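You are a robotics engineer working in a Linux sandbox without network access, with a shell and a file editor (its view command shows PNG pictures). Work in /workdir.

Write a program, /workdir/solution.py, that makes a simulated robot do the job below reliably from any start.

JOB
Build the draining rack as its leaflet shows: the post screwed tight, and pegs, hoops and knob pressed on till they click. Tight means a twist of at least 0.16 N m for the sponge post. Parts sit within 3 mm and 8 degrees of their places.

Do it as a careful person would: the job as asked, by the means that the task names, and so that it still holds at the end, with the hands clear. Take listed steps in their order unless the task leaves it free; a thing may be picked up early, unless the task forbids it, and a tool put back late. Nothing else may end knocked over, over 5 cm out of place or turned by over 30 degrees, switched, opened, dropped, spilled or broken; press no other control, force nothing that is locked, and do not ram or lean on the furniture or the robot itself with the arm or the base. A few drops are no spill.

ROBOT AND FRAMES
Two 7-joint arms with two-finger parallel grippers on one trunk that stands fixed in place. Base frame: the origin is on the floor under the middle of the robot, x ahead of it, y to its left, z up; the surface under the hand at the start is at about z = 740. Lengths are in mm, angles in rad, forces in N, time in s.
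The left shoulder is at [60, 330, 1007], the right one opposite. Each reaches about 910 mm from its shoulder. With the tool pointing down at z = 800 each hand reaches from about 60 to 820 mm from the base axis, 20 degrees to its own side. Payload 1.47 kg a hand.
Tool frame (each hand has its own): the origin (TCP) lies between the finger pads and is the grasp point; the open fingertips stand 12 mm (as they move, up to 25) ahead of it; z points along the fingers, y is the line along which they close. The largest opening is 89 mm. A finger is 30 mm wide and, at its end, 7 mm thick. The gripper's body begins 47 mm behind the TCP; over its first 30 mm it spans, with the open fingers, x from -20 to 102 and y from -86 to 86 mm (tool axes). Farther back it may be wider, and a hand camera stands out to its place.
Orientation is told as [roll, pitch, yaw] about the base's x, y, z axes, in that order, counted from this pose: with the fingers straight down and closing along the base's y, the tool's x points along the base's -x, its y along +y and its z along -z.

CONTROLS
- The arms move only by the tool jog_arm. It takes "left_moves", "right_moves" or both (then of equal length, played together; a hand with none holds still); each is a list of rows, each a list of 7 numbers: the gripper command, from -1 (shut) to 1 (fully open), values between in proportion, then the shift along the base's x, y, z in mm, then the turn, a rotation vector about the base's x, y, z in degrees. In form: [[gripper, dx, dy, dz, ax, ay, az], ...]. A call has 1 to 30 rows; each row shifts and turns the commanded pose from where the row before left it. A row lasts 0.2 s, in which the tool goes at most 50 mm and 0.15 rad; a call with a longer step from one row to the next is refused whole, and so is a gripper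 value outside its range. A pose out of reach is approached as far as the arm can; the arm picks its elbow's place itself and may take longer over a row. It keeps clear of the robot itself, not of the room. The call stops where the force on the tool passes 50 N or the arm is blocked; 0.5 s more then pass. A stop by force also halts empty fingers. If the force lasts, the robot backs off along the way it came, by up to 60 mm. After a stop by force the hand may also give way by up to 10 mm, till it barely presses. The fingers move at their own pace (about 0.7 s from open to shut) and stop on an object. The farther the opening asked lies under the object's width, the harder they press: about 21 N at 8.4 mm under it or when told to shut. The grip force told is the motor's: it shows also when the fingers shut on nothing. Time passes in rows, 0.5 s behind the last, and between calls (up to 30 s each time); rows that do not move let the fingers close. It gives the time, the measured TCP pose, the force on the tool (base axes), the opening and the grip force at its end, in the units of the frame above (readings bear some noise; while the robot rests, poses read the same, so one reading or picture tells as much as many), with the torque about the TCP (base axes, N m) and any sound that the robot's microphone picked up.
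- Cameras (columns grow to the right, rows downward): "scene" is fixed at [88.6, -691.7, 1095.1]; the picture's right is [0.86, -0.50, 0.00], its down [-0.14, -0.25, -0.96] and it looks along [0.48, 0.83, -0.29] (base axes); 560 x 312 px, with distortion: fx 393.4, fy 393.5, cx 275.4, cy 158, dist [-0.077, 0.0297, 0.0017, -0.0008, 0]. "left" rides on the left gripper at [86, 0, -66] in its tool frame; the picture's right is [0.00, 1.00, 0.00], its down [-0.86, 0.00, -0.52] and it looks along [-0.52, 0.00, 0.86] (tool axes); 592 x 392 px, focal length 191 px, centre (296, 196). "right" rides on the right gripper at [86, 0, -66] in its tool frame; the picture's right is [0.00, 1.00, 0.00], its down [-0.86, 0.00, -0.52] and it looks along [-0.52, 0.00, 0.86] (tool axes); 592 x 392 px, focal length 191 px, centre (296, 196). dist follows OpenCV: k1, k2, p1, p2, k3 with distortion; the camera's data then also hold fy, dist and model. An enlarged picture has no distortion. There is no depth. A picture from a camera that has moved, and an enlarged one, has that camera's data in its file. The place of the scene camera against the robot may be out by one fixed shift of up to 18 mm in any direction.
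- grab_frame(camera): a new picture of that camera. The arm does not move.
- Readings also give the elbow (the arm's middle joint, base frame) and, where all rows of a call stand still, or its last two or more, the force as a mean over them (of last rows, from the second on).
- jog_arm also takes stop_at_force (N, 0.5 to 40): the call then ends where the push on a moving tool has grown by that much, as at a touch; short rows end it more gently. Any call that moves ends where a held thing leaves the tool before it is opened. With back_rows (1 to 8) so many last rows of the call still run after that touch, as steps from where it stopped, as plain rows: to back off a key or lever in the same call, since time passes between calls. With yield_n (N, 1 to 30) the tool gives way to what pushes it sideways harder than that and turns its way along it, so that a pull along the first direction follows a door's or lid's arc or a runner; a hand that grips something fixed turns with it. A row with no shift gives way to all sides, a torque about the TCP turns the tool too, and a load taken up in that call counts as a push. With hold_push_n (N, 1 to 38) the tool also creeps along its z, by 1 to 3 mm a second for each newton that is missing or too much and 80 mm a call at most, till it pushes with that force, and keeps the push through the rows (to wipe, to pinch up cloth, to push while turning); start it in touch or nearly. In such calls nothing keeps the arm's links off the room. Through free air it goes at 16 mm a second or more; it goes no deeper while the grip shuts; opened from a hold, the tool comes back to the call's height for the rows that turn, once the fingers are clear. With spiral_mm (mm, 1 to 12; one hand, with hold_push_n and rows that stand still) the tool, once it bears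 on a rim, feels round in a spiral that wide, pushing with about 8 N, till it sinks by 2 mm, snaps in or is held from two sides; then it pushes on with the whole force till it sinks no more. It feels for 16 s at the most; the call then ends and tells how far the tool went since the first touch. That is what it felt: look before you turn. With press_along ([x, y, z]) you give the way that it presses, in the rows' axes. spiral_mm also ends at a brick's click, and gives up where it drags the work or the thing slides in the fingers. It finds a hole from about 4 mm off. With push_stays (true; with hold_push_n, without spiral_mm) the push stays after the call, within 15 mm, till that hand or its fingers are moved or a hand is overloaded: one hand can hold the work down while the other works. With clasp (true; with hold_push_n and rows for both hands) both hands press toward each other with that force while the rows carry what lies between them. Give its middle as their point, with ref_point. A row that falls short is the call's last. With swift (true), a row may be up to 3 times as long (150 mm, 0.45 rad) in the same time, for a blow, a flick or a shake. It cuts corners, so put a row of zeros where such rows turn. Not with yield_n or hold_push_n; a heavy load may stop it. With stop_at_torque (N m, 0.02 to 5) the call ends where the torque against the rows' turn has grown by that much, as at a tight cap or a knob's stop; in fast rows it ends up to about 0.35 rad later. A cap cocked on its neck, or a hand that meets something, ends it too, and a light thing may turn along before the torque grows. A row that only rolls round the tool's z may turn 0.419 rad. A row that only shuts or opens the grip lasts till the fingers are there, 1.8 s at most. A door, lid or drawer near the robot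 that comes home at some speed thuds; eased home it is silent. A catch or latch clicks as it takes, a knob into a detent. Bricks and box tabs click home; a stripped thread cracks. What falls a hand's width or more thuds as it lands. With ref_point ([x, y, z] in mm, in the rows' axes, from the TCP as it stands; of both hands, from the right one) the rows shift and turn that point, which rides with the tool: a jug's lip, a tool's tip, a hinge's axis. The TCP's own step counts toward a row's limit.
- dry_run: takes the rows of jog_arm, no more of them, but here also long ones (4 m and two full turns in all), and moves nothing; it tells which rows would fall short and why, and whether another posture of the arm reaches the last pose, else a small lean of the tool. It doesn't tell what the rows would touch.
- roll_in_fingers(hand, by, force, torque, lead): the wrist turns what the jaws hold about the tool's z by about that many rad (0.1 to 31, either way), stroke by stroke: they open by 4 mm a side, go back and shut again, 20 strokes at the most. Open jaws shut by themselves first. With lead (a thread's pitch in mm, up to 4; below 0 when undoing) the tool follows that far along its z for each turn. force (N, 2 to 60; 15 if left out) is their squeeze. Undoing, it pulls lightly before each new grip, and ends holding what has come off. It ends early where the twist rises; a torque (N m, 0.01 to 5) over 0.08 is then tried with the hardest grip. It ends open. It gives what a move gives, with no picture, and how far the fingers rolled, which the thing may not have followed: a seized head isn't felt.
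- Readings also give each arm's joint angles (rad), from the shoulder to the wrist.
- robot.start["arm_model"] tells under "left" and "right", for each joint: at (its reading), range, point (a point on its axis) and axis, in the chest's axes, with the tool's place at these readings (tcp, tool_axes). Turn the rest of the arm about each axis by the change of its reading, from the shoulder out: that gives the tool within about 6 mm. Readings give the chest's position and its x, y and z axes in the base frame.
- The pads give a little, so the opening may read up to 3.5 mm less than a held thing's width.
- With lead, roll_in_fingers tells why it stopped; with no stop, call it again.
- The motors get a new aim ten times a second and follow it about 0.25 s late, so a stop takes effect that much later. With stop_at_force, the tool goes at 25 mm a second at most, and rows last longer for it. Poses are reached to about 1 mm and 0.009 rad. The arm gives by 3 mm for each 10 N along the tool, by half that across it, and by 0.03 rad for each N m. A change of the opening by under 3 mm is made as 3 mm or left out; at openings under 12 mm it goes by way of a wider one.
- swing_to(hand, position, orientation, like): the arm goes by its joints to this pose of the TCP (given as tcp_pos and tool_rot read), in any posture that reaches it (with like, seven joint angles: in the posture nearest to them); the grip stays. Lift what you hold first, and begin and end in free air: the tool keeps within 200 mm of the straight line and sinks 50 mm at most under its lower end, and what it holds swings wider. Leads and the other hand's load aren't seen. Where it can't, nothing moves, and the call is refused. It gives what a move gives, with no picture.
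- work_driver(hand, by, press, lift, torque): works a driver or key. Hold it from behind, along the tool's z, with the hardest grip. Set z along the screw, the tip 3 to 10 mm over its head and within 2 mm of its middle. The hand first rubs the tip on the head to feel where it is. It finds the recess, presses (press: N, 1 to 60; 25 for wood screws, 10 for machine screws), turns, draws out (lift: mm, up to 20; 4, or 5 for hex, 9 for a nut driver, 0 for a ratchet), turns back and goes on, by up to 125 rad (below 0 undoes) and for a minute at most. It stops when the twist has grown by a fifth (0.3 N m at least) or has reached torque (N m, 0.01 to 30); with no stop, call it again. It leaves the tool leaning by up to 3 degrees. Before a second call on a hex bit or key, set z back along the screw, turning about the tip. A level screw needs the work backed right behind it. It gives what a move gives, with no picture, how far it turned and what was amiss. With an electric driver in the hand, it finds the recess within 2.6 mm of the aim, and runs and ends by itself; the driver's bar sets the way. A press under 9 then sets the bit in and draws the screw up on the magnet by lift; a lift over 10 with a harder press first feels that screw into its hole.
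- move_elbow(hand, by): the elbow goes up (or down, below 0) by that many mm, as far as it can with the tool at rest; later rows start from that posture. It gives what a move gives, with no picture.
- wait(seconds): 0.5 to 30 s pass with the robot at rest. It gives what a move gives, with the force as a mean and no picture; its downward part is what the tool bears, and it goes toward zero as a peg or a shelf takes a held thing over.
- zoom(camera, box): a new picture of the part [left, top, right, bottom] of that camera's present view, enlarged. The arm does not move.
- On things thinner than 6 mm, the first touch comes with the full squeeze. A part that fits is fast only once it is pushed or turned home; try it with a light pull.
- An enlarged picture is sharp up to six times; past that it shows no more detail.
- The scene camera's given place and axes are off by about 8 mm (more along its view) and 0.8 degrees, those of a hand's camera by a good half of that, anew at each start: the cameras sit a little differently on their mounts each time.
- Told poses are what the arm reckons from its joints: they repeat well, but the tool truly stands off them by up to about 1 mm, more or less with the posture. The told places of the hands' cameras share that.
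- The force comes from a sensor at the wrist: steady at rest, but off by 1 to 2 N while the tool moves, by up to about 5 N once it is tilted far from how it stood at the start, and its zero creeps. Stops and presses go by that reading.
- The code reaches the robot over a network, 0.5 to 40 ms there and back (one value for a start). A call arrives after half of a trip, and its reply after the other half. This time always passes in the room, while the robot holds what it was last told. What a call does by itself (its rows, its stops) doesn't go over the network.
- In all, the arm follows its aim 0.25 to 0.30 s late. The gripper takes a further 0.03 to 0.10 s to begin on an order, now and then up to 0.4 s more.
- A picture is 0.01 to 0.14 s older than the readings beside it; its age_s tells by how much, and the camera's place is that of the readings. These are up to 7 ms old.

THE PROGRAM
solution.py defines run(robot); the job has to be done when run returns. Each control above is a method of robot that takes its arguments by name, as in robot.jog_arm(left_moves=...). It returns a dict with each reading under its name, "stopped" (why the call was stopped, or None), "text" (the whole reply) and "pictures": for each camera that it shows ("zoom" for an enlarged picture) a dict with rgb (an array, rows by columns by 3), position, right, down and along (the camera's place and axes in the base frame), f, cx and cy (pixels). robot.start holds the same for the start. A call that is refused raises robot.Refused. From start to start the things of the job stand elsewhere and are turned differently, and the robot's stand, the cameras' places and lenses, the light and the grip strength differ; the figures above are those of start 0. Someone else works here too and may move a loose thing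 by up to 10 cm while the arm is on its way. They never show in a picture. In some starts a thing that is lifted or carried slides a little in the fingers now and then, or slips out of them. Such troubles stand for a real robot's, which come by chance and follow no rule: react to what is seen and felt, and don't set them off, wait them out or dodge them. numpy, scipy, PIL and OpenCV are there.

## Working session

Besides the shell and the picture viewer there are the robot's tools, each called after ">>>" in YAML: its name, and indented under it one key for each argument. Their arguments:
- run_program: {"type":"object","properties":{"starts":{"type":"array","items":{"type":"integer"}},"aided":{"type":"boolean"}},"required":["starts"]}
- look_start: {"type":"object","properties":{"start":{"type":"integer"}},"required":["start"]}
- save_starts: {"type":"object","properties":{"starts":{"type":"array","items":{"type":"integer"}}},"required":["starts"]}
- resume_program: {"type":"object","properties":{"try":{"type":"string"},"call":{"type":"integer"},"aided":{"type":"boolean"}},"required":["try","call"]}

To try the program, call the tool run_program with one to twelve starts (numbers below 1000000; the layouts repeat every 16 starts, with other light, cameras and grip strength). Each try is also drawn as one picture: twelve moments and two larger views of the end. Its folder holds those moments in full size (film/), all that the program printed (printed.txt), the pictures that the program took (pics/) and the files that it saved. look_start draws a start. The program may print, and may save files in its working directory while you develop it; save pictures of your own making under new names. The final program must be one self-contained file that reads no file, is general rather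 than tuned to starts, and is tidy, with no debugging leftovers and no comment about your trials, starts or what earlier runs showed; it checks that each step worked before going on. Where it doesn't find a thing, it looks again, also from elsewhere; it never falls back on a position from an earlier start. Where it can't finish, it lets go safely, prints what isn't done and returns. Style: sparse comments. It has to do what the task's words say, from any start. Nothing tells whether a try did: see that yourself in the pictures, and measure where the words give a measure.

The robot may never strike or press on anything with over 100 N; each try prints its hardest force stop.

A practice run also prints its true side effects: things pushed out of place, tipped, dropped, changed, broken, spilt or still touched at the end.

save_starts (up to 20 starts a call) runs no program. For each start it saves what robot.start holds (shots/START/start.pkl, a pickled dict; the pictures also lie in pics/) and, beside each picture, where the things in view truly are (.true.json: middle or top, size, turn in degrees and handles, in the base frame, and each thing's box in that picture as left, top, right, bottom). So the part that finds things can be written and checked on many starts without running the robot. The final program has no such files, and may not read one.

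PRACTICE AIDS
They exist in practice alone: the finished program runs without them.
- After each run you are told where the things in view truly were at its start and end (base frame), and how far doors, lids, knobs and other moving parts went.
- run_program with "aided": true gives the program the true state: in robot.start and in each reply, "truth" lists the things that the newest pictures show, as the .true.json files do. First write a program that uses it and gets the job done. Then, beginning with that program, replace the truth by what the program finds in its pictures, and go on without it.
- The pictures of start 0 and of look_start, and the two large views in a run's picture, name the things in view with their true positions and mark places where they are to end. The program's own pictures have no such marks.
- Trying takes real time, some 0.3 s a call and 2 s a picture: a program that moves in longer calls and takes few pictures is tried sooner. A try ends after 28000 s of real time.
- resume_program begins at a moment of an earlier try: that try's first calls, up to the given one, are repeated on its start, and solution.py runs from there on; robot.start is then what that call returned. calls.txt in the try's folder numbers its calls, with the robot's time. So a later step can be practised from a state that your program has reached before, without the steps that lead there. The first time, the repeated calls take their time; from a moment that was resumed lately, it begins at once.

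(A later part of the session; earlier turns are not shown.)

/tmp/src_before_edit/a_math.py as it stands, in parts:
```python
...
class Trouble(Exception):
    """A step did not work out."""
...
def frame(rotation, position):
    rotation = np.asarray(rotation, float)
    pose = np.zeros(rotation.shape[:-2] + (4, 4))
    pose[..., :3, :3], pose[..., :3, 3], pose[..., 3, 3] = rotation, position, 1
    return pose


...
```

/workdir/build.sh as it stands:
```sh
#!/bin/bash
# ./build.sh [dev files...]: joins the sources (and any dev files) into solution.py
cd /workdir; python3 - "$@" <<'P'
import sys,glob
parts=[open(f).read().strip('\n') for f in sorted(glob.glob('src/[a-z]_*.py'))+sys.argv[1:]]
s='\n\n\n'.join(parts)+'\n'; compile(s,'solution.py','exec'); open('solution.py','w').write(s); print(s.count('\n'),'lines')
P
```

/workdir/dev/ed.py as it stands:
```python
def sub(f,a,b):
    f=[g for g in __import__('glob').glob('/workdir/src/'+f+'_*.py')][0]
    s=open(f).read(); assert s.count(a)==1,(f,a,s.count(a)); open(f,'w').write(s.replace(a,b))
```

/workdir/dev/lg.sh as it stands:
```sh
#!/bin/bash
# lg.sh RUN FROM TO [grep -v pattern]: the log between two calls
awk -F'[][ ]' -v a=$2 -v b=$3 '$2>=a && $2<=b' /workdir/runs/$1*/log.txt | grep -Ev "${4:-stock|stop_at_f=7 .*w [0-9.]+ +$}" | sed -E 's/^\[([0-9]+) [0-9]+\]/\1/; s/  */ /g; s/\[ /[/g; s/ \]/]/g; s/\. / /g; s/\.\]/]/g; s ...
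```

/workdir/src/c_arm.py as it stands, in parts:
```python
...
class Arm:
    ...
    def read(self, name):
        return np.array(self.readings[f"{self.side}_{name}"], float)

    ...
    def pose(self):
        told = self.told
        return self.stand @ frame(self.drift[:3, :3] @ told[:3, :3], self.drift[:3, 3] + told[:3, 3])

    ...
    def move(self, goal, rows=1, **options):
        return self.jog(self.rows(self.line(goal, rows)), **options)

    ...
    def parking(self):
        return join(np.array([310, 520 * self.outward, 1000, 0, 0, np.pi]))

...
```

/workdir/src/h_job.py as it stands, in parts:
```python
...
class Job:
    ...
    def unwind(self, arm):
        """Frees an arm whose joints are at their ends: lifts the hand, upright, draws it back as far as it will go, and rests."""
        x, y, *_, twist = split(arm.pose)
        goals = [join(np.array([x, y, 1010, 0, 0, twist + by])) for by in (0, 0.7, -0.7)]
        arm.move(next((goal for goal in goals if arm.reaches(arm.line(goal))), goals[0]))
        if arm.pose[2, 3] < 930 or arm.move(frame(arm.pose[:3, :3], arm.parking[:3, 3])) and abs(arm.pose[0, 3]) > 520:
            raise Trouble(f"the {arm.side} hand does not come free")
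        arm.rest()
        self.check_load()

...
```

>>> resume_program:
  try: "032_start67"
  call: 531

```text
start 67: the program ran to its end; ended at 615 s after 108 calls; force stops 0; side effects: none; picture: runs/035_start67/film.png
truly, at the start (base frame, mm): draining rack base middle [639.0, -87.0, 752.0], turned -89.0 degrees; peg tip middle [531.0, 336.0, 750.0], turned -18.0 degrees; peg tip middle [466.0, -118.0, 750.0], turned 68.0 degrees; peg tip middle [501.0, 247.0, 750.0], turned 106.0 degrees; peg tip middle [501.0, -270.0, 750.0], turned -9.0 degrees; cutlery beaker middle [424.0, -238.0, 780.0], turned -23.0 degrees; cutlery divider middle [796.0, -395.0, 788.0], turned -55.0 degrees; sponge dish middle [391.0, -366.0, 747.0], turned -144.0 degrees; brush hanger middle [476.0, -50.0, 747.0], turned 45.0 degrees; plate hoop middle [692.0, 247.0, 779.0], turned -92.0 degrees; plate hoop middle [691.0, 194.0, 779.0], turned -86.0 degrees; plate hoop middle [598.0, 136.0, 779.0], turned -103.0 degrees; plate hoop middle [662.0, 83.0, 779.0], turned -92.0 degrees; cup peg middle [426.0, 98.0, 750.0], turned -76.0 degrees; cup peg middle [582.0, 210.0, 750.0], turned -87.0 degrees; cup peg middle [368.0, -16.0, 750.0], turned 99.0 degrees
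truly, at the end (base frame, mm): draining rack base middle [640.0, -88.0, 752.0], turned -89.0 degrees; peg tip middle [697.0, -110.0, 833.0], turned -46.0 degrees; peg tip middle [695.0, 29.0, 833.0], turned 55.0 degrees; peg tip middle [695.0, -17.0, 833.0], turned 109.0 degrees; peg tip middle [697.0, -63.0, 833.0], turned -156.0 degrees; cutlery beaker middle [424.0, -238.0, 780.0], turned -23.0 degrees; cutlery divider middle [796.0, -395.0, 788.0], turned -55.0 degrees; sponge dish middle [391.0, -366.0, 747.0], turned -144.0 degrees; brush hanger middle [476.0, -50.0, 747.0], turned 45.0 degrees; plate hoop middle [613.0, -74.0, 791.0], turned -89.0 degrees; plate hoop middle [612.0, 28.0, 791.0], turned -89.0 degrees; plate hoop middle [613.0, -6.0, 791.0], turned -89.0 degrees; plate hoop middle [613.0, -40.0, 791.0], turned -89.0 degrees; cup peg middle [696.0, -63.0, 793.0], turned -152.0 degrees; cup peg middle [696.0, -110.0, 793.0], turned -153.0 degrees; cup peg middle [694.0, 29.0, 793.0], turned -109.0 degrees
wall 209 sim 615
```

```bash
cd /workdir && W=200 dev/lg.sh 035_start67 0 540 "sight_\|twist"; python3 dev/sm.py 035
```

```text
511 STEP 12 sponge post
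512 DRY 4 t: row 1, 2, 3, 4 (row 1: the arm would meet the robot's body; short by 22.0 mm and 0.0 rad; another posture of the arm reaches the last pose)
513 ELBOW [333.9 -300 894.2] [3.1 -2 -1.5 2.1 -2.4 2.9 2.6]
514 DRY 4 t: row 1, 2, 3, 4 (row 1: joint 1, 2 at its end (1 is at the shoulder); short by 9.0 mm and 0.0 rad; another posture of the arm reaches the last pose)
514 unwind
518 SWING [0.1 -0.7 -0.6 2.4 -0.4 1.3 -0.3]
518 MOVE sponge post [418 -130 795.8] right lean 0+ skew 0 cost 2.0 final
527 grip 0 12.9 28.2 [418.4 -128.2 819.6] [-0.2 0 -0.3]
527 insert
533 sight_rack q 0.56 n 312 [1.4 0.6 0.1 -0.5]
537 sight_load q 0.77/0.78 [-0.6 0 0.7] [-0.1 -0.3 0]
540 r 10 f2.5 [691 -182.6 836.7] F [-0.3 0.1 0.4] w 12.9 row 6: TOUCH 
035_start67 | 12@511 E unwind r0+. tighten
```

```bash
cd /workdir && python3 - <<'P'
exec(open('/workdir/dev/ed.py').read())
sub('h','''        if arm.pose[2, 3] < 930 or arm.move(frame(arm.pose[:3, :3], arm.parking[:3, 3])) and abs(arm.pose[0, 3]) > 520:
            raise Trouble(f"the {arm.side} hand does not come free")
''','''        if arm.pose[2, 3] < 930:
            raise Trouble(f"the {arm.side} hand does not come up")
        arm.move(frame(arm.pose[:3, :3], arm.parking[:3, 3]))
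''')
P
./build.sh dev/hooks.py
```

```text
2094 lines
```

>>> run_program:
  starts: [72,73,74,75,76,77,78,79,80,81,82,83]

```text
start 72: the program ran to its end; ended at 1036 s after 1050 calls; force stops 0; side effects: none; picture: runs/036_start72/film.png
truly, at the start (base frame, mm): draining rack base middle [655.0, -48.0, 752.0], turned 93.0 degrees; peg tip middle [544.0, 214.0, 750.0], turned -69.0 degrees; peg tip middle [573.0, 340.0, 750.0], turned 94.0 degrees; peg tip middle [434.0, -275.0, 750.0], turned 84.0 degrees; peg tip middle [470.0, 244.0, 750.0], turned -152.0 degrees; cutlery beaker middle [586.0, -255.0, 780.0], turned -112.0 degrees; cutlery divider middle [834.0, -347.0, 788.0], turned 78.0 degrees; sponge dish middle [487.0, -176.0, 747.0], turned -86.0 degrees; brush hanger middle [494.0, -31.0, 747.0], turned 104.0 degrees; plate hoop middle [781.0, 290.0, 779.0], turned -112.0 degrees; plate hoop middle [651.0, 269.0, 779.0], turned -63.0 degrees; plate hoop middle [594.0, 142.0, 779.0], turned -84.0 degrees; plate hoop middle [706.0, 179.0, 779.0], turned -99.0 degrees; cup peg middle [483.0, 166.0, 750.0], turned 150.0 degrees; cup peg middle [822.0, 209.0, 750.0], turned 12.0 degrees; cup peg middle [480.0, 59.0, 750.0], turned -126.0 degrees
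truly, at the end (base frame, mm): draining rack base middle [655.0, -48.0, 752.0], turned 93.0 degrees; peg tip middle [603.0, -121.0, 832.0], turned -112.0 degrees; peg tip middle [599.0, -30.0, 833.0], turned -6.0 degrees; peg tip middle [605.0, -166.0, 832.0], turned 40.0 degrees; peg tip middle [601.0, -75.0, 833.0], turned -146.0 degrees; cutlery beaker middle [688.0, 50.0, 792.0], turned -124.0 degrees; cutlery divider middle [689.0, 50.0, 804.0], turned 93.0 degrees; sponge dish middle [600.0, 45.0, 810.0], turned 122.0 degrees; brush hanger middle [600.0, 45.0, 851.0], turned -147.0 degrees; plate hoop middle [687.0, -163.0, 791.0], turned -87.0 degrees; plate hoop middle [682.0, -61.0, 791.0], turned -87.0 degrees; plate hoop middle [685.0, -129.0, 791.0], turned -87.0 degrees; plate hoop middle [684.0, -95.0, 791.0], turned -87.0 degrees; cup peg middle [603.0, -121.0, 793.0], turned 155.0 degrees; cup peg middle [601.0, -75.0, 793.0], turned 52.0 degrees; cup peg middle [605.0, -167.0, 793.0], turned 135.0 degrees
[1048] The rack is built.
wall 2425 sim 1036

start 73: the program ran to its end; ended at 1044 s after 1021 calls; force stops 0; side effects: none; picture: runs/036_start73/film.png
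truly, at the start (base frame, mm): draining rack base middle [591.0, -95.0, 752.0], turned -88.0 degrees; peg tip middle [740.0, 175.0, 750.0], turned 18.0 degrees; peg tip middle [457.0, 27.0, 750.0], turned -116.0 degrees; peg tip middle [462.0, -177.0, 750.0], turned -170.0 degrees; peg tip middle [468.0, -25.0, 750.0], turned 146.0 degrees; cutlery beaker middle [451.0, -304.0, 780.0], turned 161.0 degrees; cutlery divider middle [386.0, -191.0, 788.0], turned -165.0 degrees; sponge dish middle [508.0, -416.0, 747.0], turned -30.0 degrees; brush hanger middle [357.0, -325.0, 747.0], turned 75.0 degrees; plate hoop middle [560.0, 260.0, 779.0], turned -76.0 degrees; plate hoop middle [610.0, 191.0, 779.0], turned -67.0 degrees; plate hoop middle [500.0, 117.0, 779.0], turned -95.0 degrees; plate hoop middle [631.0, 114.0, 779.0], turned -111.0 degrees; cup peg middle [385.0, 343.0, 750.0], turned -178.0 degrees; cup peg middle [343.0, 126.0, 750.0], turned -135.0 degrees; cup peg middle [364.0, 41.0, 750.0], turned -150.0 degrees
truly, at the end (base frame, mm): draining rack base middle [591.0, -96.0, 752.0], turned -89.0 degrees; peg tip middle [647.0, -116.0, 833.0], turned 4.0 degrees; peg tip middle [644.0, 21.0, 833.0], turned -129.0 degrees; peg tip middle [645.0, -25.0, 833.0], turned -123.0 degrees; peg tip middle [647.0, -70.0, 833.0], turned 74.0 degrees; cutlery beaker middle [556.0, -193.0, 792.0], turned -168.0 degrees; cutlery divider middle [556.0, -193.0, 804.0], turned 1.0 degrees; sponge dish middle [643.0, -190.0, 810.0], turned -134.0 degrees; brush hanger middle [644.0, -190.0, 851.0], turned 32.0 degrees; plate hoop middle [564.0, -82.0, 791.0], turned -89.0 degrees; plate hoop middle [564.0, -48.0, 791.0], turned -88.0 degrees; plate hoop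 middle [563.0, -14.0, 791.0], turned -89.0 degrees; plate hoop middle [562.0, 20.0, 791.0], turned -89.0 degrees; cup peg middle [644.0, 22.0, 793.0], turned -109.0 degrees; cup peg middle [647.0, -116.0, 793.0], turned -91.0 degrees; cup peg middle [646.0, -70.0, 793.0], turned -161.0 degrees
[1019] The rack is built.
wall 2333 sim 1044

start 74: the program ran to its end; ended at 796 s after 809 calls; force stops 0; side effects: none; picture: runs/036_start74/film.png
truly, at the start (base frame, mm): draining rack base middle [677.0, 50.0, 752.0], turned -90.0 degrees; peg tip middle [614.0, 335.0, 750.0], turned -92.0 degrees; peg tip middle [495.0, 179.0, 750.0], turned -105.0 degrees; peg tip middle [485.0, 320.0, 750.0], turned -54.0 degrees; peg tip middle [509.0, -93.0, 750.0], turned -46.0 degrees; cutlery beaker middle [718.0, -244.0, 780.0], turned -140.0 degrees; cutlery divider middle [814.0, -228.0, 788.0], turned -78.0 degrees; sponge dish middle [476.0, 18.0, 747.0], turned 75.0 degrees; brush hanger middle [731.0, -145.0, 747.0], turned -98.0 degrees; plate hoop middle [740.0, 388.0, 779.0], turned -95.0 degrees; plate hoop middle [790.0, 328.0, 779.0], turned -101.0 degrees; plate hoop middle [662.0, 282.0, 779.0], turned -95.0 degrees; plate hoop middle [607.0, 228.0, 779.0], turned -78.0 degrees; cup peg middle [519.0, 422.0, 750.0], turned -169.0 degrees; cup peg middle [499.0, 244.0, 750.0], turned -147.0 degrees; cup peg middle [508.0, 128.0, 750.0], turned -132.0 degrees
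truly, at the end (base frame, mm): draining rack base middle [646.0, 27.0, 752.0], turned -97.0 degrees; peg tip middle [698.0, -2.0, 833.0], turned -129.0 degrees; peg tip middle [710.0, 89.0, 833.0], turned -100.0 degrees; peg tip middle [704.0, 43.0, 833.0], turned -109.0 degrees; peg tip middle [715.0, 135.0, 833.0], turned -54.0 degrees; cutlery beaker middle [597.0, -64.0, 792.0], turned -147.0 degrees; cutlery divider middle [597.0, -63.0, 804.0], turned -98.0 degrees; sponge dish middle [683.0, -74.0, 810.0], turned 83.0 degrees; brush hanger middle [684.0, -75.0, 851.0], turned 143.0 degrees; plate hoop middle [622.0, 44.0, 791.0], turned -97.0 degrees; plate hoop middle [626.0, 78.0, 791.0], turned -97.0 degrees; plate hoop middle [634.0, 145.0, 791.0], turned -98.0 degrees; plate hoop middle [630.0, 111.0, 791.0], turned -97.0 degrees; cup peg middle [710.0, 89.0, 793.0], turned -116.0 degrees; cup peg middle [699.0, -2.0, 793.0], turned 176.0 degrees; cup peg middle [716.0, 135.0, 793.0], turned 178.0 degrees
[806] The rack is built.
wall 2021 sim 796

start 75: the program ran to its end; ended at 971 s after 1018 calls; force stops 0; side effects: none; picture: runs/036_start75/film.png
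truly, at the start (base frame, mm): draining rack base middle [677.0, 0.0, 752.0], turned -90.0 degrees; peg tip middle [452.0, 96.0, 750.0], turned -174.0 degrees; peg tip middle [519.0, 374.0, 750.0], turned 16.0 degrees; peg tip middle [451.0, -129.0, 750.0], turned 162.0 degrees; peg tip middle [520.0, 304.0, 750.0], turned 93.0 degrees; cutlery beaker middle [722.0, -204.0, 780.0], turned -166.0 degrees; cutlery divider middle [520.0, -303.0, 788.0], turned 50.0 degrees; sponge dish middle [592.0, -198.0, 747.0], turned -75.0 degrees; brush hanger middle [475.0, -221.0, 747.0], turned 22.0 degrees; plate hoop middle [709.0, 347.0, 779.0], turned -98.0 degrees; plate hoop middle [625.0, 286.0, 779.0], turned -85.0 degrees; plate hoop middle [796.0, 246.0, 779.0], turned -70.0 degrees; plate hoop middle [670.0, 226.0, 779.0], turned -91.0 degrees; cup peg middle [547.0, 212.0, 750.0], turned -172.0 degrees; cup peg middle [513.0, -50.0, 750.0], turned -76.0 degrees; cup peg middle [511.0, 109.0, 750.0], turned -145.0 degrees
truly, at the end (base frame, mm): draining rack base middle [657.0, -13.0, 752.0], turned -95.0 degrees; peg tip middle [723.0, 97.0, 833.0], turned -178.0 degrees; peg tip middle [711.0, -40.0, 833.0], turned 41.0 degrees; peg tip middle [719.0, 51.0, 833.0], turned 156.0 degrees; peg tip middle [715.0, 6.0, 833.0], turned 112.0 degrees; cutlery beaker middle [612.0, -105.0, 792.0], turned -179.0 degrees; cutlery divider middle [612.0, -105.0, 804.0], turned 85.0 degrees; sponge dish middle [699.0, -113.0, 810.0], turned -110.0 degrees; brush hanger middle [699.0, -113.0, 851.0], turned 25.0 degrees; plate hoop middle [639.0, 71.0, 791.0], turned -95.0 degrees; plate hoop middle [636.0, 37.0, 791.0], turned -95.0 degrees; plate hoop middle [633.0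, 3.0, 793.0], turned -95.0 degrees; plate hoop middle [642.0, 105.0, 791.0], turned -95.0 degrees; cup peg middle [715.0, 6.0, 793.0], turned -169.0 degrees; cup peg middle [711.0, -40.0, 793.0], turned -114.0 degrees; cup peg middle [720.0, 52.0, 793.0], turned -128.0 degrees
[1016] The rack is built.
wall 2287 sim 971

start 76: the program ran to its end; ended at 1042 s after 1043 calls; force stops 0; side effects: none; picture: runs/036_start76/film.png
truly, at the start (base frame, mm): draining rack base middle [602.0, -103.0, 752.0], turned -85.0 degrees; peg tip middle [471.0, -110.0, 750.0], turned 104.0 degrees; peg tip middle [763.0, 238.0, 750.0], turned -160.0 degrees; peg tip middle [397.0, 154.0, 750.0], turned 133.0 degrees; peg tip middle [502.0, 70.0, 750.0], turned -6.0 degrees; cutlery beaker middle [752.0, -360.0, 780.0], turned 7.0 degrees; cutlery divider middle [670.0, -352.0, 788.0], turned 87.0 degrees; sponge dish middle [592.0, -389.0, 747.0], turned -88.0 degrees; brush hanger middle [480.0, -399.0, 747.0], turned 99.0 degrees; plate hoop middle [654.0, 225.0, 779.0], turned -98.0 degrees; plate hoop middle [613.0, 180.0, 779.0], turned -86.0 degrees; plate hoop middle [625.0, 131.0, 779.0], turned -76.0 degrees; plate hoop middle [578.0, 78.0, 779.0], turned -98.0 degrees; cup peg middle [474.0, 312.0, 750.0], turned 53.0 degrees; cup peg middle [506.0, 173.0, 750.0], turned -134.0 degrees; cup peg middle [815.0, 164.0, 750.0], turned 179.0 degrees
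truly, at the end (base frame, mm): draining rack base middle [602.0, -104.0, 752.0], turned -84.0 degrees; peg tip middle [646.0, 17.0, 833.0], turned 100.0 degrees; peg tip middle [655.0, -74.0, 833.0], turned 175.0 degrees; peg tip middle [665.0, -120.0, 839.0], turned -157.0 degrees; peg tip middle [652.0, -29.0, 833.0], turned -45.0 degrees; cutlery beaker middle [575.0, -203.0, 792.0], turned 12.0 degrees; cutlery divider middle [576.0, -204.0, 804.0], turned 95.0 degrees; sponge dish middle [662.0, -194.0, 810.0], turned -52.0 degrees; brush hanger middle [662.0, -195.0, 851.0], turned 96.0 degrees; plate hoop middle [571.0, -59.0, 791.0], turned -84.0 degrees; plate hoop middle [564.0, 9.0, 791.0], turned -84.0 degrees; plate hoop middle [568.0, -25.0, 791.0], turned -84.0 degrees; plate hoop middle [575.0, -93.0, 791.0], turned -84.0 degrees; cup peg middle [655.0, -74.0, 793.0], turned -125.0 degrees; cup peg middle [646.0, 17.0, 793.0], turned -164.0 degrees; cup peg middle [660.0, -120.0, 793.0], turned -150.0 degrees
[1041] The rack is built.
wall 2380 sim 1042

start 77: the program ran to its end; ended at 850 s after 905 calls; force stops 0; side effects: none; picture: runs/036_start77/film.png
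truly, at the start (base frame, mm): draining rack base middle [677.0, -157.0, 752.0], turned -91.0 degrees; peg tip middle [436.0, 161.0, 750.0], turned -89.0 degrees; peg tip middle [504.0, 64.0, 750.0], turned 25.0 degrees; peg tip middle [549.0, 177.0, 750.0], turned 159.0 degrees; peg tip middle [439.0, 81.0, 750.0], turned -113.0 degrees; cutlery beaker middle [508.0, -324.0, 780.0], turned 12.0 degrees; cutlery divider middle [506.0, -430.0, 788.0], turned -136.0 degrees; sponge dish middle [665.0, -438.0, 747.0], turned -140.0 degrees; brush hanger middle [456.0, -239.0, 747.0], turned -129.0 degrees; plate hoop middle [748.0, 190.0, 779.0], turned -68.0 degrees; plate hoop middle [641.0, 179.0, 779.0], turned -109.0 degrees; plate hoop middle [701.0, 95.0, 779.0], turned -99.0 degrees; plate hoop middle [710.0, 27.0, 779.0], turned -99.0 degrees; cup peg middle [515.0, -99.0, 750.0], turned 131.0 degrees; cup peg middle [524.0, 0.0, 750.0], turned -133.0 degrees; cup peg middle [564.0, 123.0, 750.0], turned -126.0 degrees
truly, at the end (base frame, mm): draining rack base middle [678.0, -157.0, 752.0], turned -91.0 degrees; peg tip middle [735.0, -88.0, 833.0], turned -89.0 degrees; peg tip middle [735.0, -42.0, 833.0], turned 101.0 degrees; peg tip middle [734.0, -133.0, 833.0], turned 159.0 degrees; peg tip middle [734.0, -180.0, 833.0], turned -113.0 degrees; cutlery beaker middle [639.0, -253.0, 792.0], turned 41.0 degrees; cutlery divider middle [639.0, -253.0, 804.0], turned 180.0 degrees; sponge dish middle [727.0, -254.0, 810.0], turned -96.0 degrees; brush hanger middle [727.0, -254.0, 851.0], turned -92.0 degrees; plate hoop middle [652.0, -109.0, 791.0], turned -90.0 degrees; plate hoop middle [652.0, -143.0, 791.0], turned -90.0 degrees; plate hoop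 middle [653.0, -41.0, 791.0], turned -91.0 degrees; plate hoop middle [652.0, -75.0, 791.0], turned -91.0 degrees; cup peg middle [734.0, -134.0, 793.0], turned -82.0 degrees; cup peg middle [735.0, -42.0, 793.0], turned -143.0 degrees; cup peg middle [733.0, -180.0, 793.0], turned 122.0 degrees
[903] The rack is built.
wall 2083 sim 850

start 78: the program ran to its end; ended at 769 s after 817 calls; force stops 0; side effects: none; picture: runs/036_start78/film.png
truly, at the start (base frame, mm): draining rack base middle [627.0, -50.0, 752.0], turned -90.0 degrees; peg tip middle [488.0, -38.0, 750.0], turned -22.0 degrees; peg tip middle [414.0, 342.0, 750.0], turned -12.0 degrees; peg tip middle [433.0, -40.0, 750.0], turned 92.0 degrees; peg tip middle [390.0, -18.0, 750.0], turned 139.0 degrees; cutlery beaker middle [672.0, -293.0, 780.0], turned -80.0 degrees; cutlery divider middle [760.0, -369.0, 788.0], turned -47.0 degrees; sponge dish middle [434.0, -121.0, 747.0], turned 62.0 degrees; brush hanger middle [547.0, -333.0, 747.0], turned -7.0 degrees; plate hoop middle [644.0, 300.0, 779.0], turned -108.0 degrees; plate hoop middle [650.0, 229.0, 779.0], turned -98.0 degrees; plate hoop middle [534.0, 215.0, 779.0], turned -114.0 degrees; plate hoop middle [672.0, 176.0, 779.0], turned -92.0 degrees; cup peg middle [504.0, 124.0, 750.0], turned -135.0 degrees; cup peg middle [439.0, 252.0, 750.0], turned -111.0 degrees; cup peg middle [534.0, 309.0, 750.0], turned 119.0 degrees
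truly, at the end (base frame, mm): draining rack base middle [627.0, -51.0, 752.0], turned -90.0 degrees; peg tip middle [684.0, 66.0, 833.0], turned -21.0 degrees; peg tip middle [683.0, -73.0, 833.0], turned -12.0 degrees; peg tip middle [683.0, 19.0, 833.0], turned 153.0 degrees; peg tip middle [683.0, -27.0, 833.0], turned 138.0 degrees; cutlery beaker middle [589.0, -146.0, 792.0], turned -5.0 degrees; cutlery divider middle [589.0, -145.0, 804.0], turned -90.0 degrees; sponge dish middle [676.0, -147.0, 810.0], turned 77.0 degrees; brush hanger middle [677.0, -147.0, 851.0], turned -30.0 degrees; plate hoop middle [601.0, -3.0, 791.0], turned -90.0 degrees; plate hoop middle [601.0, 31.0, 791.0], turned -90.0 degrees; plate hoop middle [601.0, -37.0, 791.0], turned -90.0 degrees; plate hoop middle [601.0, 65.0, 791.0], turned -90.0 degrees; cup peg middle [683.0, 65.0, 793.0], turned -168.0 degrees; cup peg middle [683.0, -73.0, 793.0], turned -107.0 degrees; cup peg middle [683.0, -27.0, 793.0], turned -65.0 degrees
[814] The rack is built.
wall 1854 sim 769

start 79: the program ran to its end; ended at 1480 s after 1344 calls; force stops 0; side effects: none; picture: runs/036_start79/film.png
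truly, at the start (base frame, mm): draining rack base middle [661.0, -2.0, 752.0], turned -88.0 degrees; peg tip middle [439.0, 144.0, 750.0], turned 79.0 degrees; peg tip middle [477.0, -33.0, 750.0], turned 2.0 degrees; peg tip middle [516.0, 328.0, 750.0], turned -14.0 degrees; peg tip middle [541.0, -181.0, 750.0], turned -119.0 degrees; cutlery beaker middle [725.0, -218.0, 780.0], turned -53.0 degrees; cutlery divider middle [522.0, -289.0, 788.0], turned 172.0 degrees; sponge dish middle [609.0, -258.0, 747.0], turned 162.0 degrees; brush hanger middle [691.0, -338.0, 747.0], turned 172.0 degrees; plate hoop middle [778.0, 321.0, 779.0], turned -86.0 degrees; plate hoop middle [809.0, 276.0, 779.0], turned -87.0 degrees; plate hoop middle [687.0, 241.0, 779.0], turned -102.0 degrees; plate hoop middle [701.0, 183.0, 779.0], turned -98.0 degrees; cup peg middle [509.0, 250.0, 750.0], turned 141.0 degrees; cup peg middle [450.0, 339.0, 750.0], turned 127.0 degrees; cup peg middle [592.0, 220.0, 750.0], turned -168.0 degrees
truly, at the end (base frame, mm): draining rack base middle [661.0, -3.0, 752.0], turned -88.0 degrees; peg tip middle [715.0, 68.0, 833.0], turned 81.0 degrees; peg tip middle [713.0, 114.0, 833.0], turned 79.0 degrees; cutlery beaker middle [627.0, -100.0, 792.0], turned -37.0 degrees; cutlery divider middle [627.0, -100.0, 804.0], turned -178.0 degrees; sponge dish middle [714.0, -97.0, 810.0], turned 13.0 degrees; plate hoop middle [634.0, 10.0, 791.0], turned -88.0 degrees; plate hoop middle [631.0, 112.0, 791.0], turned -88.0 degrees; cup peg middle [713.0, 114.0, 793.0], turned -174.0 degrees; cup peg middle [718.0, -23.0, 793.0], turned -160.0 degrees; cup peg middle [714.0, 68.0, 793.0], turned -121.0 degrees; cup peg middle [716.0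, 23.0, 793.0], turned -160.0 degrees; sponge post middle [714.0, -98.0, 809.0], turned 10.0 degrees; post knob middle [714.0, -98.0, 864.0], turned -126.0 degrees; sealing ring middle [372.0, -565.0, 744.0], turned -90.0 degrees; sealing ring middle [372.0, -475.0, 744.0], turned -90.0 degrees
[1344] Stopped: the cutlery divider could not be fitted. Not done: cutlery divider
wall 3162 sim 1480

start 80: the program ran to its end; ended at 1466 s after 1403 calls; force stops 0; side effects: none; picture: runs/036_start80/film.png
truly, at the start (base frame, mm): draining rack base middle [637.0, 6.0, 752.0], turned -92.0 degrees; peg tip middle [421.0, 197.0, 750.0], turned 54.0 degrees; peg tip middle [519.0, 69.0, 750.0], turned -105.0 degrees; peg tip middle [498.0, 203.0, 750.0], turned -26.0 degrees; peg tip middle [523.0, 363.0, 750.0], turned -176.0 degrees; cutlery beaker middle [660.0, -231.0, 780.0], turned -94.0 degrees; cutlery divider middle [514.0, -248.0, 788.0], turned -19.0 degrees; sponge dish middle [572.0, -330.0, 747.0], turned 80.0 degrees; brush hanger middle [501.0, -29.0, 747.0], turned -171.0 degrees; plate hoop middle [552.0, 277.0, 779.0], turned -119.0 degrees; plate hoop middle [675.0, 321.0, 779.0], turned -112.0 degrees; plate hoop middle [674.0, 258.0, 779.0], turned -106.0 degrees; plate hoop middle [632.0, 200.0, 779.0], turned -84.0 degrees; cup peg middle [833.0, 269.0, 750.0], turned 43.0 degrees; cup peg middle [427.0, 68.0, 750.0], turned -108.0 degrees; cup peg middle [412.0, 286.0, 750.0], turned -177.0 degrees
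truly, at the end (base frame, mm): draining rack base middle [637.0, 5.0, 752.0], turned -93.0 degrees; peg tip middle [698.0, 118.0, 833.0], turned 36.0 degrees; peg tip middle [694.0, 27.0, 833.0], turned -79.0 degrees; peg tip middle [696.0, 73.0, 833.0], turned -12.0 degrees; cutlery beaker middle [595.0, -89.0, 792.0], turned -97.0 degrees; cutlery divider middle [595.0, -89.0, 804.0], turned -3.0 degrees; sponge dish middle [682.0, -94.0, 810.0], turned 32.0 degrees; plate hoop middle [611.0, 20.0, 791.0], turned -92.0 degrees; plate hoop middle [613.0, 54.0, 791.0], turned -92.0 degrees; plate hoop middle [614.0, 88.0, 791.0], turned -93.0 degrees; plate hoop middle [616.0, 122.0, 791.0], turned -93.0 degrees; cup peg middle [692.0, -20.0, 793.0], turned -71.0 degrees; cup peg middle [698.0, 118.0, 793.0], turned -159.0 degrees; cup peg middle [696.0, 73.0, 793.0], turned -89.0 degrees; cup peg middle [694.0, 26.0, 793.0], turned -96.0 degrees; sponge post middle [682.0, -93.0, 809.0], turned -114.0 degrees
[1403] Stopped: the cutlery divider could not be fitted. Not done: cutlery divider
wall 3187 sim 1466

start 81: the program ran to its end; ended at 817 s after 849 calls; force stops 0; side effects: none; picture: runs/036_start81/film.png
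truly, at the start (base frame, mm): draining rack base middle [637.0, -20.0, 752.0], turned -91.0 degrees; peg tip middle [451.0, 313.0, 750.0], turned -16.0 degrees; peg tip middle [410.0, 347.0, 750.0], turned 73.0 degrees; peg tip middle [512.0, 212.0, 750.0], turned -100.0 degrees; peg tip middle [561.0, 153.0, 750.0], turned -41.0 degrees; cutlery beaker middle [505.0, -222.0, 780.0], turned 59.0 degrees; cutlery divider middle [734.0, -273.0, 788.0], turned 74.0 degrees; sponge dish middle [406.0, -268.0, 747.0], turned 86.0 degrees; brush hanger middle [440.0, 36.0, 747.0], turned 83.0 degrees; plate hoop middle [587.0, 361.0, 779.0], turned -104.0 degrees; plate hoop middle [662.0, 282.0, 779.0], turned -84.0 degrees; plate hoop middle [643.0, 232.0, 779.0], turned -91.0 degrees; plate hoop middle [674.0, 162.0, 779.0], turned -104.0 degrees; cup peg middle [768.0, 284.0, 750.0], turned -68.0 degrees; cup peg middle [463.0, 196.0, 750.0], turned -139.0 degrees; cup peg middle [381.0, 250.0, 750.0], turned -141.0 degrees
truly, at the end (base frame, mm): draining rack base middle [637.0, -20.0, 752.0], turned -91.0 degrees; peg tip middle [695.0, 48.0, 833.0], turned -97.0 degrees; peg tip middle [694.0, 2.0, 833.0], turned -35.0 degrees; peg tip middle [696.0, 95.0, 833.0], turned -70.0 degrees; peg tip middle [693.0, -44.0, 833.0], turned -163.0 degrees; cutlery beaker middle [597.0, -115.0, 792.0], turned 58.0 degrees; cutlery divider middle [596.0, -115.0, 804.0], turned 90.0 degrees; sponge dish middle [685.0, -118.0, 810.0], turned 21.0 degrees; brush hanger middle [686.0, -118.0, 851.0], turned 89.0 degrees; plate hoop middle [611.0, -6.0, 791.0], turned -91.0 degrees; plate hoop middle [612.0, 28.0, 791.0], turned -91.0 degrees; plate hoop middle [613.0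, 62.0, 791.0], turned -91.0 degrees; plate hoop middle [614.0, 96.0, 791.0], turned -91.0 degrees; cup peg middle [696.0, 94.0, 793.0], turned -154.0 degrees; cup peg middle [695.0, 48.0, 793.0], turned -102.0 degrees; cup peg middle [694.0, 2.0, 793.0], turned 166.0 degrees
[846] The rack is built.
wall 1927 sim 817

start 82: the program ran to its end; ended at 1991 s after 1829 calls; force stops 0; side effects: none; picture: runs/036_start82/film.png
truly, at the start (base frame, mm): draining rack base middle [687.0, -112.0, 752.0], turned -87.0 degrees; peg tip middle [548.0, 149.0, 750.0], turned -41.0 degrees; peg tip middle [645.0, 131.0, 750.0], turned 73.0 degrees; peg tip middle [484.0, 94.0, 750.0], turned 40.0 degrees; peg tip middle [591.0, 191.0, 750.0], turned 1.0 degrees; cutlery beaker middle [686.0, -332.0, 780.0], turned -86.0 degrees; cutlery divider middle [819.0, -404.0, 788.0], turned 55.0 degrees; sponge dish middle [560.0, -329.0, 747.0], turned 162.0 degrees; brush hanger middle [473.0, -316.0, 747.0], turned 72.0 degrees; plate hoop middle [785.0, 256.0, 779.0], turned -78.0 degrees; plate hoop middle [689.0, 191.0, 779.0], turned -82.0 degrees; plate hoop middle [735.0, 131.0, 779.0], turned -80.0 degrees; plate hoop middle [647.0, 64.0, 779.0], turned -84.0 degrees; cup peg middle [449.0, 264.0, 750.0], turned 178.0 degrees; cup peg middle [526.0, 5.0, 750.0], turned 176.0 degrees; cup peg middle [534.0, -141.0, 750.0], turned -100.0 degrees
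truly, at the end (base frame, mm): draining rack base middle [687.0, -112.0, 752.0], turned -87.0 degrees; peg tip middle [739.0, 6.0, 833.0], turned -23.0 degrees; peg tip middle [745.0, -131.0, 833.0], turned 135.0 degrees; peg tip middle [740.0, -39.0, 833.0], turned 52.0 degrees; peg tip middle [741.0, -86.0, 833.0], turned -21.0 degrees; cutlery beaker middle [654.0, -209.0, 792.0], turned -83.0 degrees; cutlery divider middle [655.0, -210.0, 804.0], turned 92.0 degrees; sponge dish middle [742.0, -206.0, 810.0], turned 137.0 degrees; brush hanger middle [742.0, -206.0, 851.0], turned 93.0 degrees; plate hoop middle [661.0, -99.0, 791.0], turned -87.0 degrees; plate hoop middle [657.0, -31.0, 791.0], turned -88.0 degrees; plate hoop middle [659.0, -65.0, 791.0], turned -87.0 degrees; plate hoop middle [656.0, 3.0, 791.0], turned -88.0 degrees; cup peg middle [740.0, -40.0, 793.0], turned -150.0 degrees; cup peg middle [738.0, 6.0, 793.0], turned -137.0 degrees; cup peg middle [742.0, -86.0, 793.0], turned -136.0 degrees
[1826] The rack is built.
wall 4186 sim 1991

start 83: the program ran to its end; ended at 885 s after 955 calls; force stops 0; side effects: none; picture: runs/036_start83/film.png
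truly, at the start (base frame, mm): draining rack base middle [639.0, -87.0, 752.0], turned -89.0 degrees; peg tip middle [531.0, 336.0, 750.0], turned -18.0 degrees; peg tip middle [466.0, -118.0, 750.0], turned 68.0 degrees; peg tip middle [501.0, 247.0, 750.0], turned 106.0 degrees; peg tip middle [501.0, -270.0, 750.0], turned -9.0 degrees; cutlery beaker middle [424.0, -238.0, 780.0], turned -23.0 degrees; cutlery divider middle [796.0, -395.0, 788.0], turned -55.0 degrees; sponge dish middle [391.0, -366.0, 747.0], turned -144.0 degrees; brush hanger middle [476.0, -50.0, 747.0], turned 45.0 degrees; plate hoop middle [692.0, 247.0, 779.0], turned -92.0 degrees; plate hoop middle [691.0, 194.0, 779.0], turned -86.0 degrees; plate hoop middle [598.0, 136.0, 779.0], turned -103.0 degrees; plate hoop middle [662.0, 83.0, 779.0], turned -92.0 degrees; cup peg middle [426.0, 98.0, 750.0], turned -76.0 degrees; cup peg middle [582.0, 210.0, 750.0], turned -87.0 degrees; cup peg middle [368.0, -16.0, 750.0], turned 99.0 degrees
truly, at the end (base frame, mm): draining rack base middle [639.0, -88.0, 752.0], turned -89.0 degrees; peg tip middle [695.0, -110.0, 833.0], turned 26.0 degrees; peg tip middle [730.0, 28.0, 751.0], turned 171.0 degrees; peg tip middle [695.0, -18.0, 833.0], turned 106.0 degrees; cutlery beaker middle [603.0, -183.0, 792.0], turned 23.0 degrees; cutlery divider middle [602.0, -184.0, 804.0], turned -89.0 degrees; sponge dish middle [691.0, -183.0, 810.0], turned -99.0 degrees; brush hanger middle [690.0, -183.0, 851.0], turned 31.0 degrees; plate hoop middle [613.0, -74.0, 791.0], turned -90.0 degrees; plate hoop middle [612.0, 28.0, 791.0], turned -89.0 degrees; plate hoop middle [613.0, -6.0, 791.0], turned -89.0 degrees; plate hoop middle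 [613.0, -40.0, 791.0], turned -89.0 degrees; cup peg middle [694.0, 29.0, 793.0], turned -137.0 degrees; cup peg middle [696.0, -109.0, 793.0], turned -150.0 degrees; cup peg middle [695.0, -17.0, 793.0], turned -123.0 degrees; cup peg middle [695.0, -63.0, 793.0], turned -147.0 degrees
[953] The rack is built.
wall 2147 sim 885
```

```bash
cd /workdir; python3 dev/sm.py 036
```

```text
036_start72 survey | 0@19 r45-. | 1@55 r65+ !slip F(546,60,14;-1) l65+. | 2@126 C:hoop l15+> l135+> l65+. | 3@203 l55-. NOCLICK press T4.0 | 4@269 r15+ !noshut@279 F(494,298,9;10) l15+. | 5@332 l15+. | 6@366 l15+. | 7@396 l30+.10 | 8@506 r0+. | 9@545 r15+ !slip F(618,47,59;10)/ r0+. | 10@617 l30+.. | 11@672 l15+. | 12@711 r65+> r0+.6 tighten | 13@865 l30-. | 14@911 l0+. | 15@940 l0+. | 16@980 r15+. | 17@1016 r30+. !PRINT_The_rack_is_built.
036_start73 survey | 0@20 r75-> r65+. | 1@77 l135+> l65+ r55+. | 2@146 l125-> l110-> l45-. | 3@224 C:None room F(352,118,14;-1) C:None rI r110+> l45- !slip F(630,-144,26;-1)^ r90-> l45-.7 | 4@447 l0+. | 5@477 l15+. | 6@507 l15+. | 7@537 l45+. | 8@567 l0+. | 9@604 l0+. | 10@639 l0+. | 11@675 l0+. | 12@711 r45-> r0+. tighten | 13@827 r15+. | 14@873 l30+ l30+. | 15@911 l30+. | 16@955 l15+. | 17@988 l15+. !PRINT_The_rack_is_built.
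036_start74 survey | 0@19 r65+. | 1@59 l45-. | 2@102 l45-. | 3@145 r65+. T2.1 | 4@188 l15+. | 5@226 l15+... | 6@282 l15+. | 7@314 l30+. | 8@345 l0+. | 9@381 l0+. | 10@418 l15+. | 11@454 l0+. | 12@490 draw r75+> r0+. tighten | 13@623 r15+. | 14@670 r15+. | 15@700 r15+. | 16@743 r0+. | 17@772 r30+ r30+. !PRINT_The_rack_is_built.
036_start75 survey | 0@19 l65+. | 1@57 l45-. | 2@99 l65+. | 3@138 r45-. | 4@180 l15+. | 5@217 l15+. | 6@252 l30+. | 7@283 l30+.6 | 8@360 l0+. | 9@399 l0+ !slip F(641,169,39;10) l0+ !slip F(623,132,54;10)/ l45+> l0+. | 10@516 l0+. | 11@551 l15+. | 12@587 draw r65+s> r0+ !_shifted_between_the_fingers r0+ !noshut@670 F(506,-13,16;-1) r45-> E unwind r0+. tighten C:beaker !utlery_beaker_was_in_the_way F(752,-213,40;10) tighten | 13@826 r15+. | 14@873 r15+ r15+. | 15@915 r15+. | 16@954 r15+. | 17@985 r0+. !PRINT_The_rack_is_built.
036_start76 survey | 0@20 l65+ !slip F(511,165,14;-1) l65+. | 1@88 r65+. | 2@130 r135+> r65+. | 3@190 l55-s> l45- E r65+. | 4@261 l0+. | 5@298 l15+.. | 6@341 l15+ !slip F(633,-15,20;-0)^ C:None room F(637,-14,20;-0)^ C:None room F(624,-13,18;4)/ C:None room F(615,-10,20;0)^ l144+> l15+. | 7@532 l60+.. | 8@579 l0+ !slip F(577,176,39;10) l0+. | 9@642 l0+. | 10@679 l0+. | 11@721 l0+. | 12@760 l65+> r0+. tighten | 13@868 r45+. | 14@899 r0+. | 15@937 r0+. | 16@977 r30+. | 17@1011 r0+. !PRINT_The_rack_is_built.
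036_start77 survey | 0@20 l65+ !slip F(626,-14,20;3)/ r45+. | 1@95 r45-. | 2@137 r65+ r45- !slip F(526,-92,14;-1) r45-. | 3@215 r45- !slip F(573,66,14;-1) r45-. | 4@283 r30+. | 5@314 r15+. | 6@345 r15+. | 7@379 r15+. | 8@414 r30+. | 9@449 r30+. | 10@485 l15+. | 11@523 l30+. | 12@562 r45-s> r0+. tighten* | 13@722 r15+. | 14@768 r15+. | 15@799 r15+. | 16@839 r0+. | 17@872 r0+. !PRINT_The_rack_is_built.
036_start78 survey | 0@20 l65+. T2.1 | 1@57 l45-. | 2@96 r45-.5 | 3@170 r90+> r65+. | 4@228 r30+.. | 5@271 r15+. | 6@302 r15+. | 7@336 r30+. | 8@366 l0+. | 9@404 l0+. | 10@439 l0+. | 11@476 l0+. | 12@512 r45-> r0+. tighten | 13@626 r15+. | 14@657 r0+. | 15@687 r0+. | 16@726 r0+. | 17@755 r15+ !noshut@765 F(835,-357,48;10) r30+. !PRINT_The_rack_is_built.
036_start79 survey | 0@20 l65+. | 1@59 l45-. | 2@100 l45-. | 3@140 l45-. | 4@181 l15+. | 5@215 l15+. | 6@250 l15+. | 7@281 l30+. | 8@315 l0+. | 9@353 l15+. | 10@390 l0+. | 11@426 l30+. | 12@463 r140+s>* l65+> r0+. tighten | 13@600 r15+. | 14@632 r15+ r15+. | 15@670 r15+. | 16@709 r0+. | 17@739 r0+. survey* !nowhere@842 survey* !nowhere@914 survey* !nowhere@986 survey* !nowhere@1057 survey* !nowhere@1129 survey* !nowhere@1201 survey* !nowhere@1272 survey* !nowhere@1344 !STOP@1344
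036_start80 survey | 0@19 r65+. | 1@58 r45- E. | 2@103 r45-. | 3@145 l55+s> r15+. | 4@209 r30+. | 5@244 r30+. | 6@280 r15+. | 7@314 l15+.6 | 8@390 l0+. | 9@425 l0+. | 10@461 l0+. | 11@501 l0+. | 12@537 l45-> r0+. tighten | 13@645 r15-. | 14@688 r0+ r15+. | 15@729 r15+. | 16@769 r0+. | 17@799 r0+. survey* !nowhere@901 survey* !nowhere@973 survey* !nowhere@1045 survey* !nowhere@1116 survey* !nowhere@1188 survey* !nowhere@1260 survey* !nowhere@1331 survey* !nowhere@1403 !STOP@1403
036_start81 survey | 0@20 r65+. | 1@59 r45- E. | 2@104 l125+> l45- l65+. | 3@167 l90+> l65+. | 4@224 l15+. | 5@258 l15+. | 6@292 l15+. | 7@326 l30+. | 8@357 l0+. | 9@392 l0+. | 10@428 l0+. | 11@464 l45+> r0+. | 12@521 r45->* r0+. tighten | 13@631 l45+ !noshut@643 F(475,-303,8;10) r15+. | 14@713 r15+. | 15@743 r15+. | 16@784 r0+. | 17@816 r15+. !PRINT_The_rack_is_built.
036_start82 survey | 0@19 l65+. | 1@58 l65+. | 2@102 r65+. | 3@149 l75+ l110+> l45- E r45-. | 4@222 r30+.7 | 5@316 r15+. | 6@347 r15+.6 | 7@423 r45+. | 8@458 r15+. | 9@497 l15+. | 10@535 l15+. | 11@572 l15+. | 12@610 l45-> r45-> r0+. tighten | 13@730 r45+.. | 14@802 r15+ r15+. | 15@845 r15+ !slip survey* F(610,12,21;0)^ C:None lI !noshut@983 survey* !nowhere@1114 survey* F(614,-12,21;0)^ C:None room survey* F(613,-12,22;0)^ C:None room survey* F(616,-84,22;-0)^ C:None room survey* F(670,-202,22;10)^ C:None rI !slip F(521,-115,10;10) r15+.... | 16@1745 r0+... | 17@1795 r30+. !PRINT_The_rack_is_built.
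036_start83 survey | 0@20 r45- E l65+. | 1@70 r45-. | 2@114 r65+. | 3@157 l110+> l65+. | 4@217 l15+... | 5@268 l15+. | 6@302 r15+. | 7@335 l30+.6 | 8@415 l0+.. | 9@462 l0+. | 10@498 l0+. | 11@537 l45+> r0+. | 12@594 r45-s> r0+. tighten | 13@703 r15+. | 14@749 r0+ r0+. | 15@790 r0+. | 16@827 r0+. | 17@856 r15+.8 !PRINT_The_rack_is_built.
```

```bash
cd /workdir && W=200 dev/lg.sh 036_start83 217 268; echo; W=200 dev/lg.sh 036_start83 415 462; echo; W=200 dev/lg.sh 036_start76 532 579
```

```text
217 sight_rack q 0.78 n 433 [0.8 0.2 -0.1 -0]
217 TILT q 0.92 [-0 -0 0] [-0 0.2]
217 sits q 0.90 n 116 [-0.1 0.2 0.1]
217 STEP 4 peg tip
217 MOVE peg tip [467.7 -119.2 749.2] left lean 15+ skew 0 cost 3.0 final
226 grip 0 16.1 25.0 [465 -119.6 771.4] [0.5 -0.1 0.3]
226 insert
229 sight_rack q 0.68 n 576 [-2.3 1.4 0.2 0.2]
229 peek q 0.79 n 30 [0.4 0.8]
233 sight_load q 0.84/0.84 [-0.4 -0 0.2] [0 -0.5 0]
236 l 10 f2.5 [694.1 32 864.4] F [0.5 -0.4 1] w 16.1 row 5: TOUCH 
241 bear 8 [-0.4 0.1 10.7 0.1 0.1] -> [0.4 -0.5 10.6 -0.5 -0.1] F [-0.1 0 0.1] 
241 10.6:3(0.3) 10.7:6(1.1) 10.6:8(0.9) 10.4:8(0.7) 10.6:0(0.1)
245 l 10 f2.5 [696.8 31.6 864.2] F [0 0.2 1] w 16.1 row 5: TOUCH 
250 bear 8 [2.1 -0.1 10.5 0.3 -0.2] -> [2.6 0.4 9.8 0.1 -0.1] F [0.1 0.5 1] 
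250 10.5:3(0.7) 10.2:6(1.0) 10.1:8(0.9) 9.8:8(0.4) 9.8:1(0.5)
254 l 10 f2.5 [696.3 30.1 863.2] F [0.5 0.2 0.9] w 18.4 row 6: TOUCH 
261 bear 8 [1.8 -1.9 9.5 0 0.3] -> [2.6 -1.4 4.8 0.3 0.2] F [0.5 -0.1 -0.1] 
261 9.5:2(0.5) 9.2:5(0.8) 7.5:5(1.1) 6.6:7(1.0) 6.0:8(1.0) 5.5:8(0.4) 4.8:-0(0.5)
262 grip 32 32.4 0.1 [697.2 30.2 859.5] [0.8 -0.3 0.2]
268 sight_rack q 0.59 n 576 [2 -1.8 -0.6 -0.1]
268 sits q 0.58 n 101 [0.9 0 -1.3]
268 STEP 5 peg tip
268 MOVE peg tip [501.4 246.7 749.2] left lean 15+ skew 0 cost 3.0 final

415 sight_rack q 0.60 n 519 [-2 -1.2 0.2 0.3]
415 sits q 0.92 n 104 [0.2 -0.6 0.2]
415 STEP 8 plate hoop
415 MOVE plate hoop [692 193.2 778.7] left lean 0+ skew 0 cost 2.0 final
424 grip 0 6.0 24.2 [682.2 194.7 830] [0.2 -0.4 0]
424 insert
427 sight_rack q 0.80 n 255 [1.7 -0.3 0.2 -0.1]
431 sight_load q 0.97/0.97 [-0.3 0.1 0.1] [-1.5 -0.1 -0]
434 l 9 f2.5 [603 25.5 853.1] F [0.1 -0.6 0.6] w 6.0 row 4: TOUCH 
438 bear 8 [0.6 -0.6 12 0.1 0.3] -> [1.1 -0.7 12 -0 -0] F [-1 1 0.4] 
438 12.0:3(0.4) 12.0:7(0.4) 12.1:8(1.1) 12.0:0(1.4)
442 l 9 f2.5 [604.2 25.2 853] F [0.2 -0.2 0.2] w 6.0 row 4: TOUCH 
450 bear 8 [2 -0.4 11.9 -0 -0] -> [1.2 0 2.4 -0.6 0.1] F [-1.1 -0.5 0.9] 
450 11.5:3(1.2) 6.8:0(0.6) 4.8:1(1.6) 2.6:0(1.1) 2.3:4(1.6) 2.2:8(2.4) 2.1:9(2.2) 2.4:1(1.2)
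454 l 1 [602.4 27.3 842] F [-1.2 1.4 12.8] w 6.0 snap
455 bear 26 [1.2 0 2.4 -0.6 0.1] -> [1.1 2.3 1.1 -0.5 -0] F [-2.7 0.8 3.2] snap
455 2.3:5(2.5) 2.1:8(2.7) 2.0:10(2.9) 1.0:13(2.5) 1.1:3(2.8)
456 grip 20 19.9 0.1 [602.5 28 842.1] [0.5 -0.1 -0.1]
462 sight_rack q 0.74 n 672 [-1.7 1 -0 0.2]
462 TILT q 0.85 [-0 -0 0] [-0.1 -0.1]
462 sits q 0.87 n 241 [-0.1 -0.1 0.2]
462 STEP 9 plate hoop
462 MOVE plate hoop [599 135 778.7] left lean 0+ skew 0 cost 2.9 final

532 sight_rack q 0.67 n 686 [-0.4 -0.5 -0.5 0]
532 sits q 0.82 n 99 [0.2 -0.5 -0.3]
532 STEP 7 peg tip
532 MOVE peg tip [442 -108 749.2] left lean 60+ skew 0 cost 6.1 final
541 grip 0 16.0 28.3 [444.8 -108.7 772.1] [0 -1 -0.1]
541 insert
544 sight_rack q 0.69 n 612 [0.2 0.5 0 0.1]
544 peek q 0.76 n 34 [0.5 0.2]
548 sight_load q 0.62/0.80 [3.2 -0.1 -0.2] [0 -22.9 0]
552 sight_load q 0.69/0.87 [-1.2 0 2.6] [0 -8.7 0]
555 l 10 f2.5 [643.3 -123.8 862.6] F [-0.5 -0.6 1.1] w 16.0 row 3: TOUCH 
562 bear 8 [0.8 -0.7 17.1 -0.1 0.3] -> [2.4 -0.8 14.1 0.2 0.3] F [0.7 0.2 -3.4] 
562 16.9:0(0.5) 16.9:3(0.6) 16.4:5(0.8) 16.0:8(0.8) 15.7:8(0.5) 15.3:8(0.7) 14.1:-3(0.7)
566 l 10 f2.5 [644.9 -123.3 854.6] F [0.2 -0.8 0.4] w 18.9 row 6: TOUCH 
572 bear 8 [2.3 0.1 9 0.3 -0.2] -> [4.4 -0.1 7.9 0.3 -0.3] F [0.3 0.3 0.8] 
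572 8.9:3(0.3) 8.8:6(0.4) 8.3:7(0.2) 8.0:8(0.4) 7.8:9(0.6) 7.9:1(0.4)
573 grip 32 32.3 0.0 [646 -123.6 853.5] [-0.2 -0.7 -0.3]
579 sight_rack q 0.60 n 542 [0.6 -1.2 0.1 -0.1]
579 sits q 0.53 n 116 [0.6 0.2 -0.2]
579 STEP 8 plate hoop
579 MOVE plate hoop [612.9 177.6 778.7] left lean 0+ skew 0 cost 2.0 final
```

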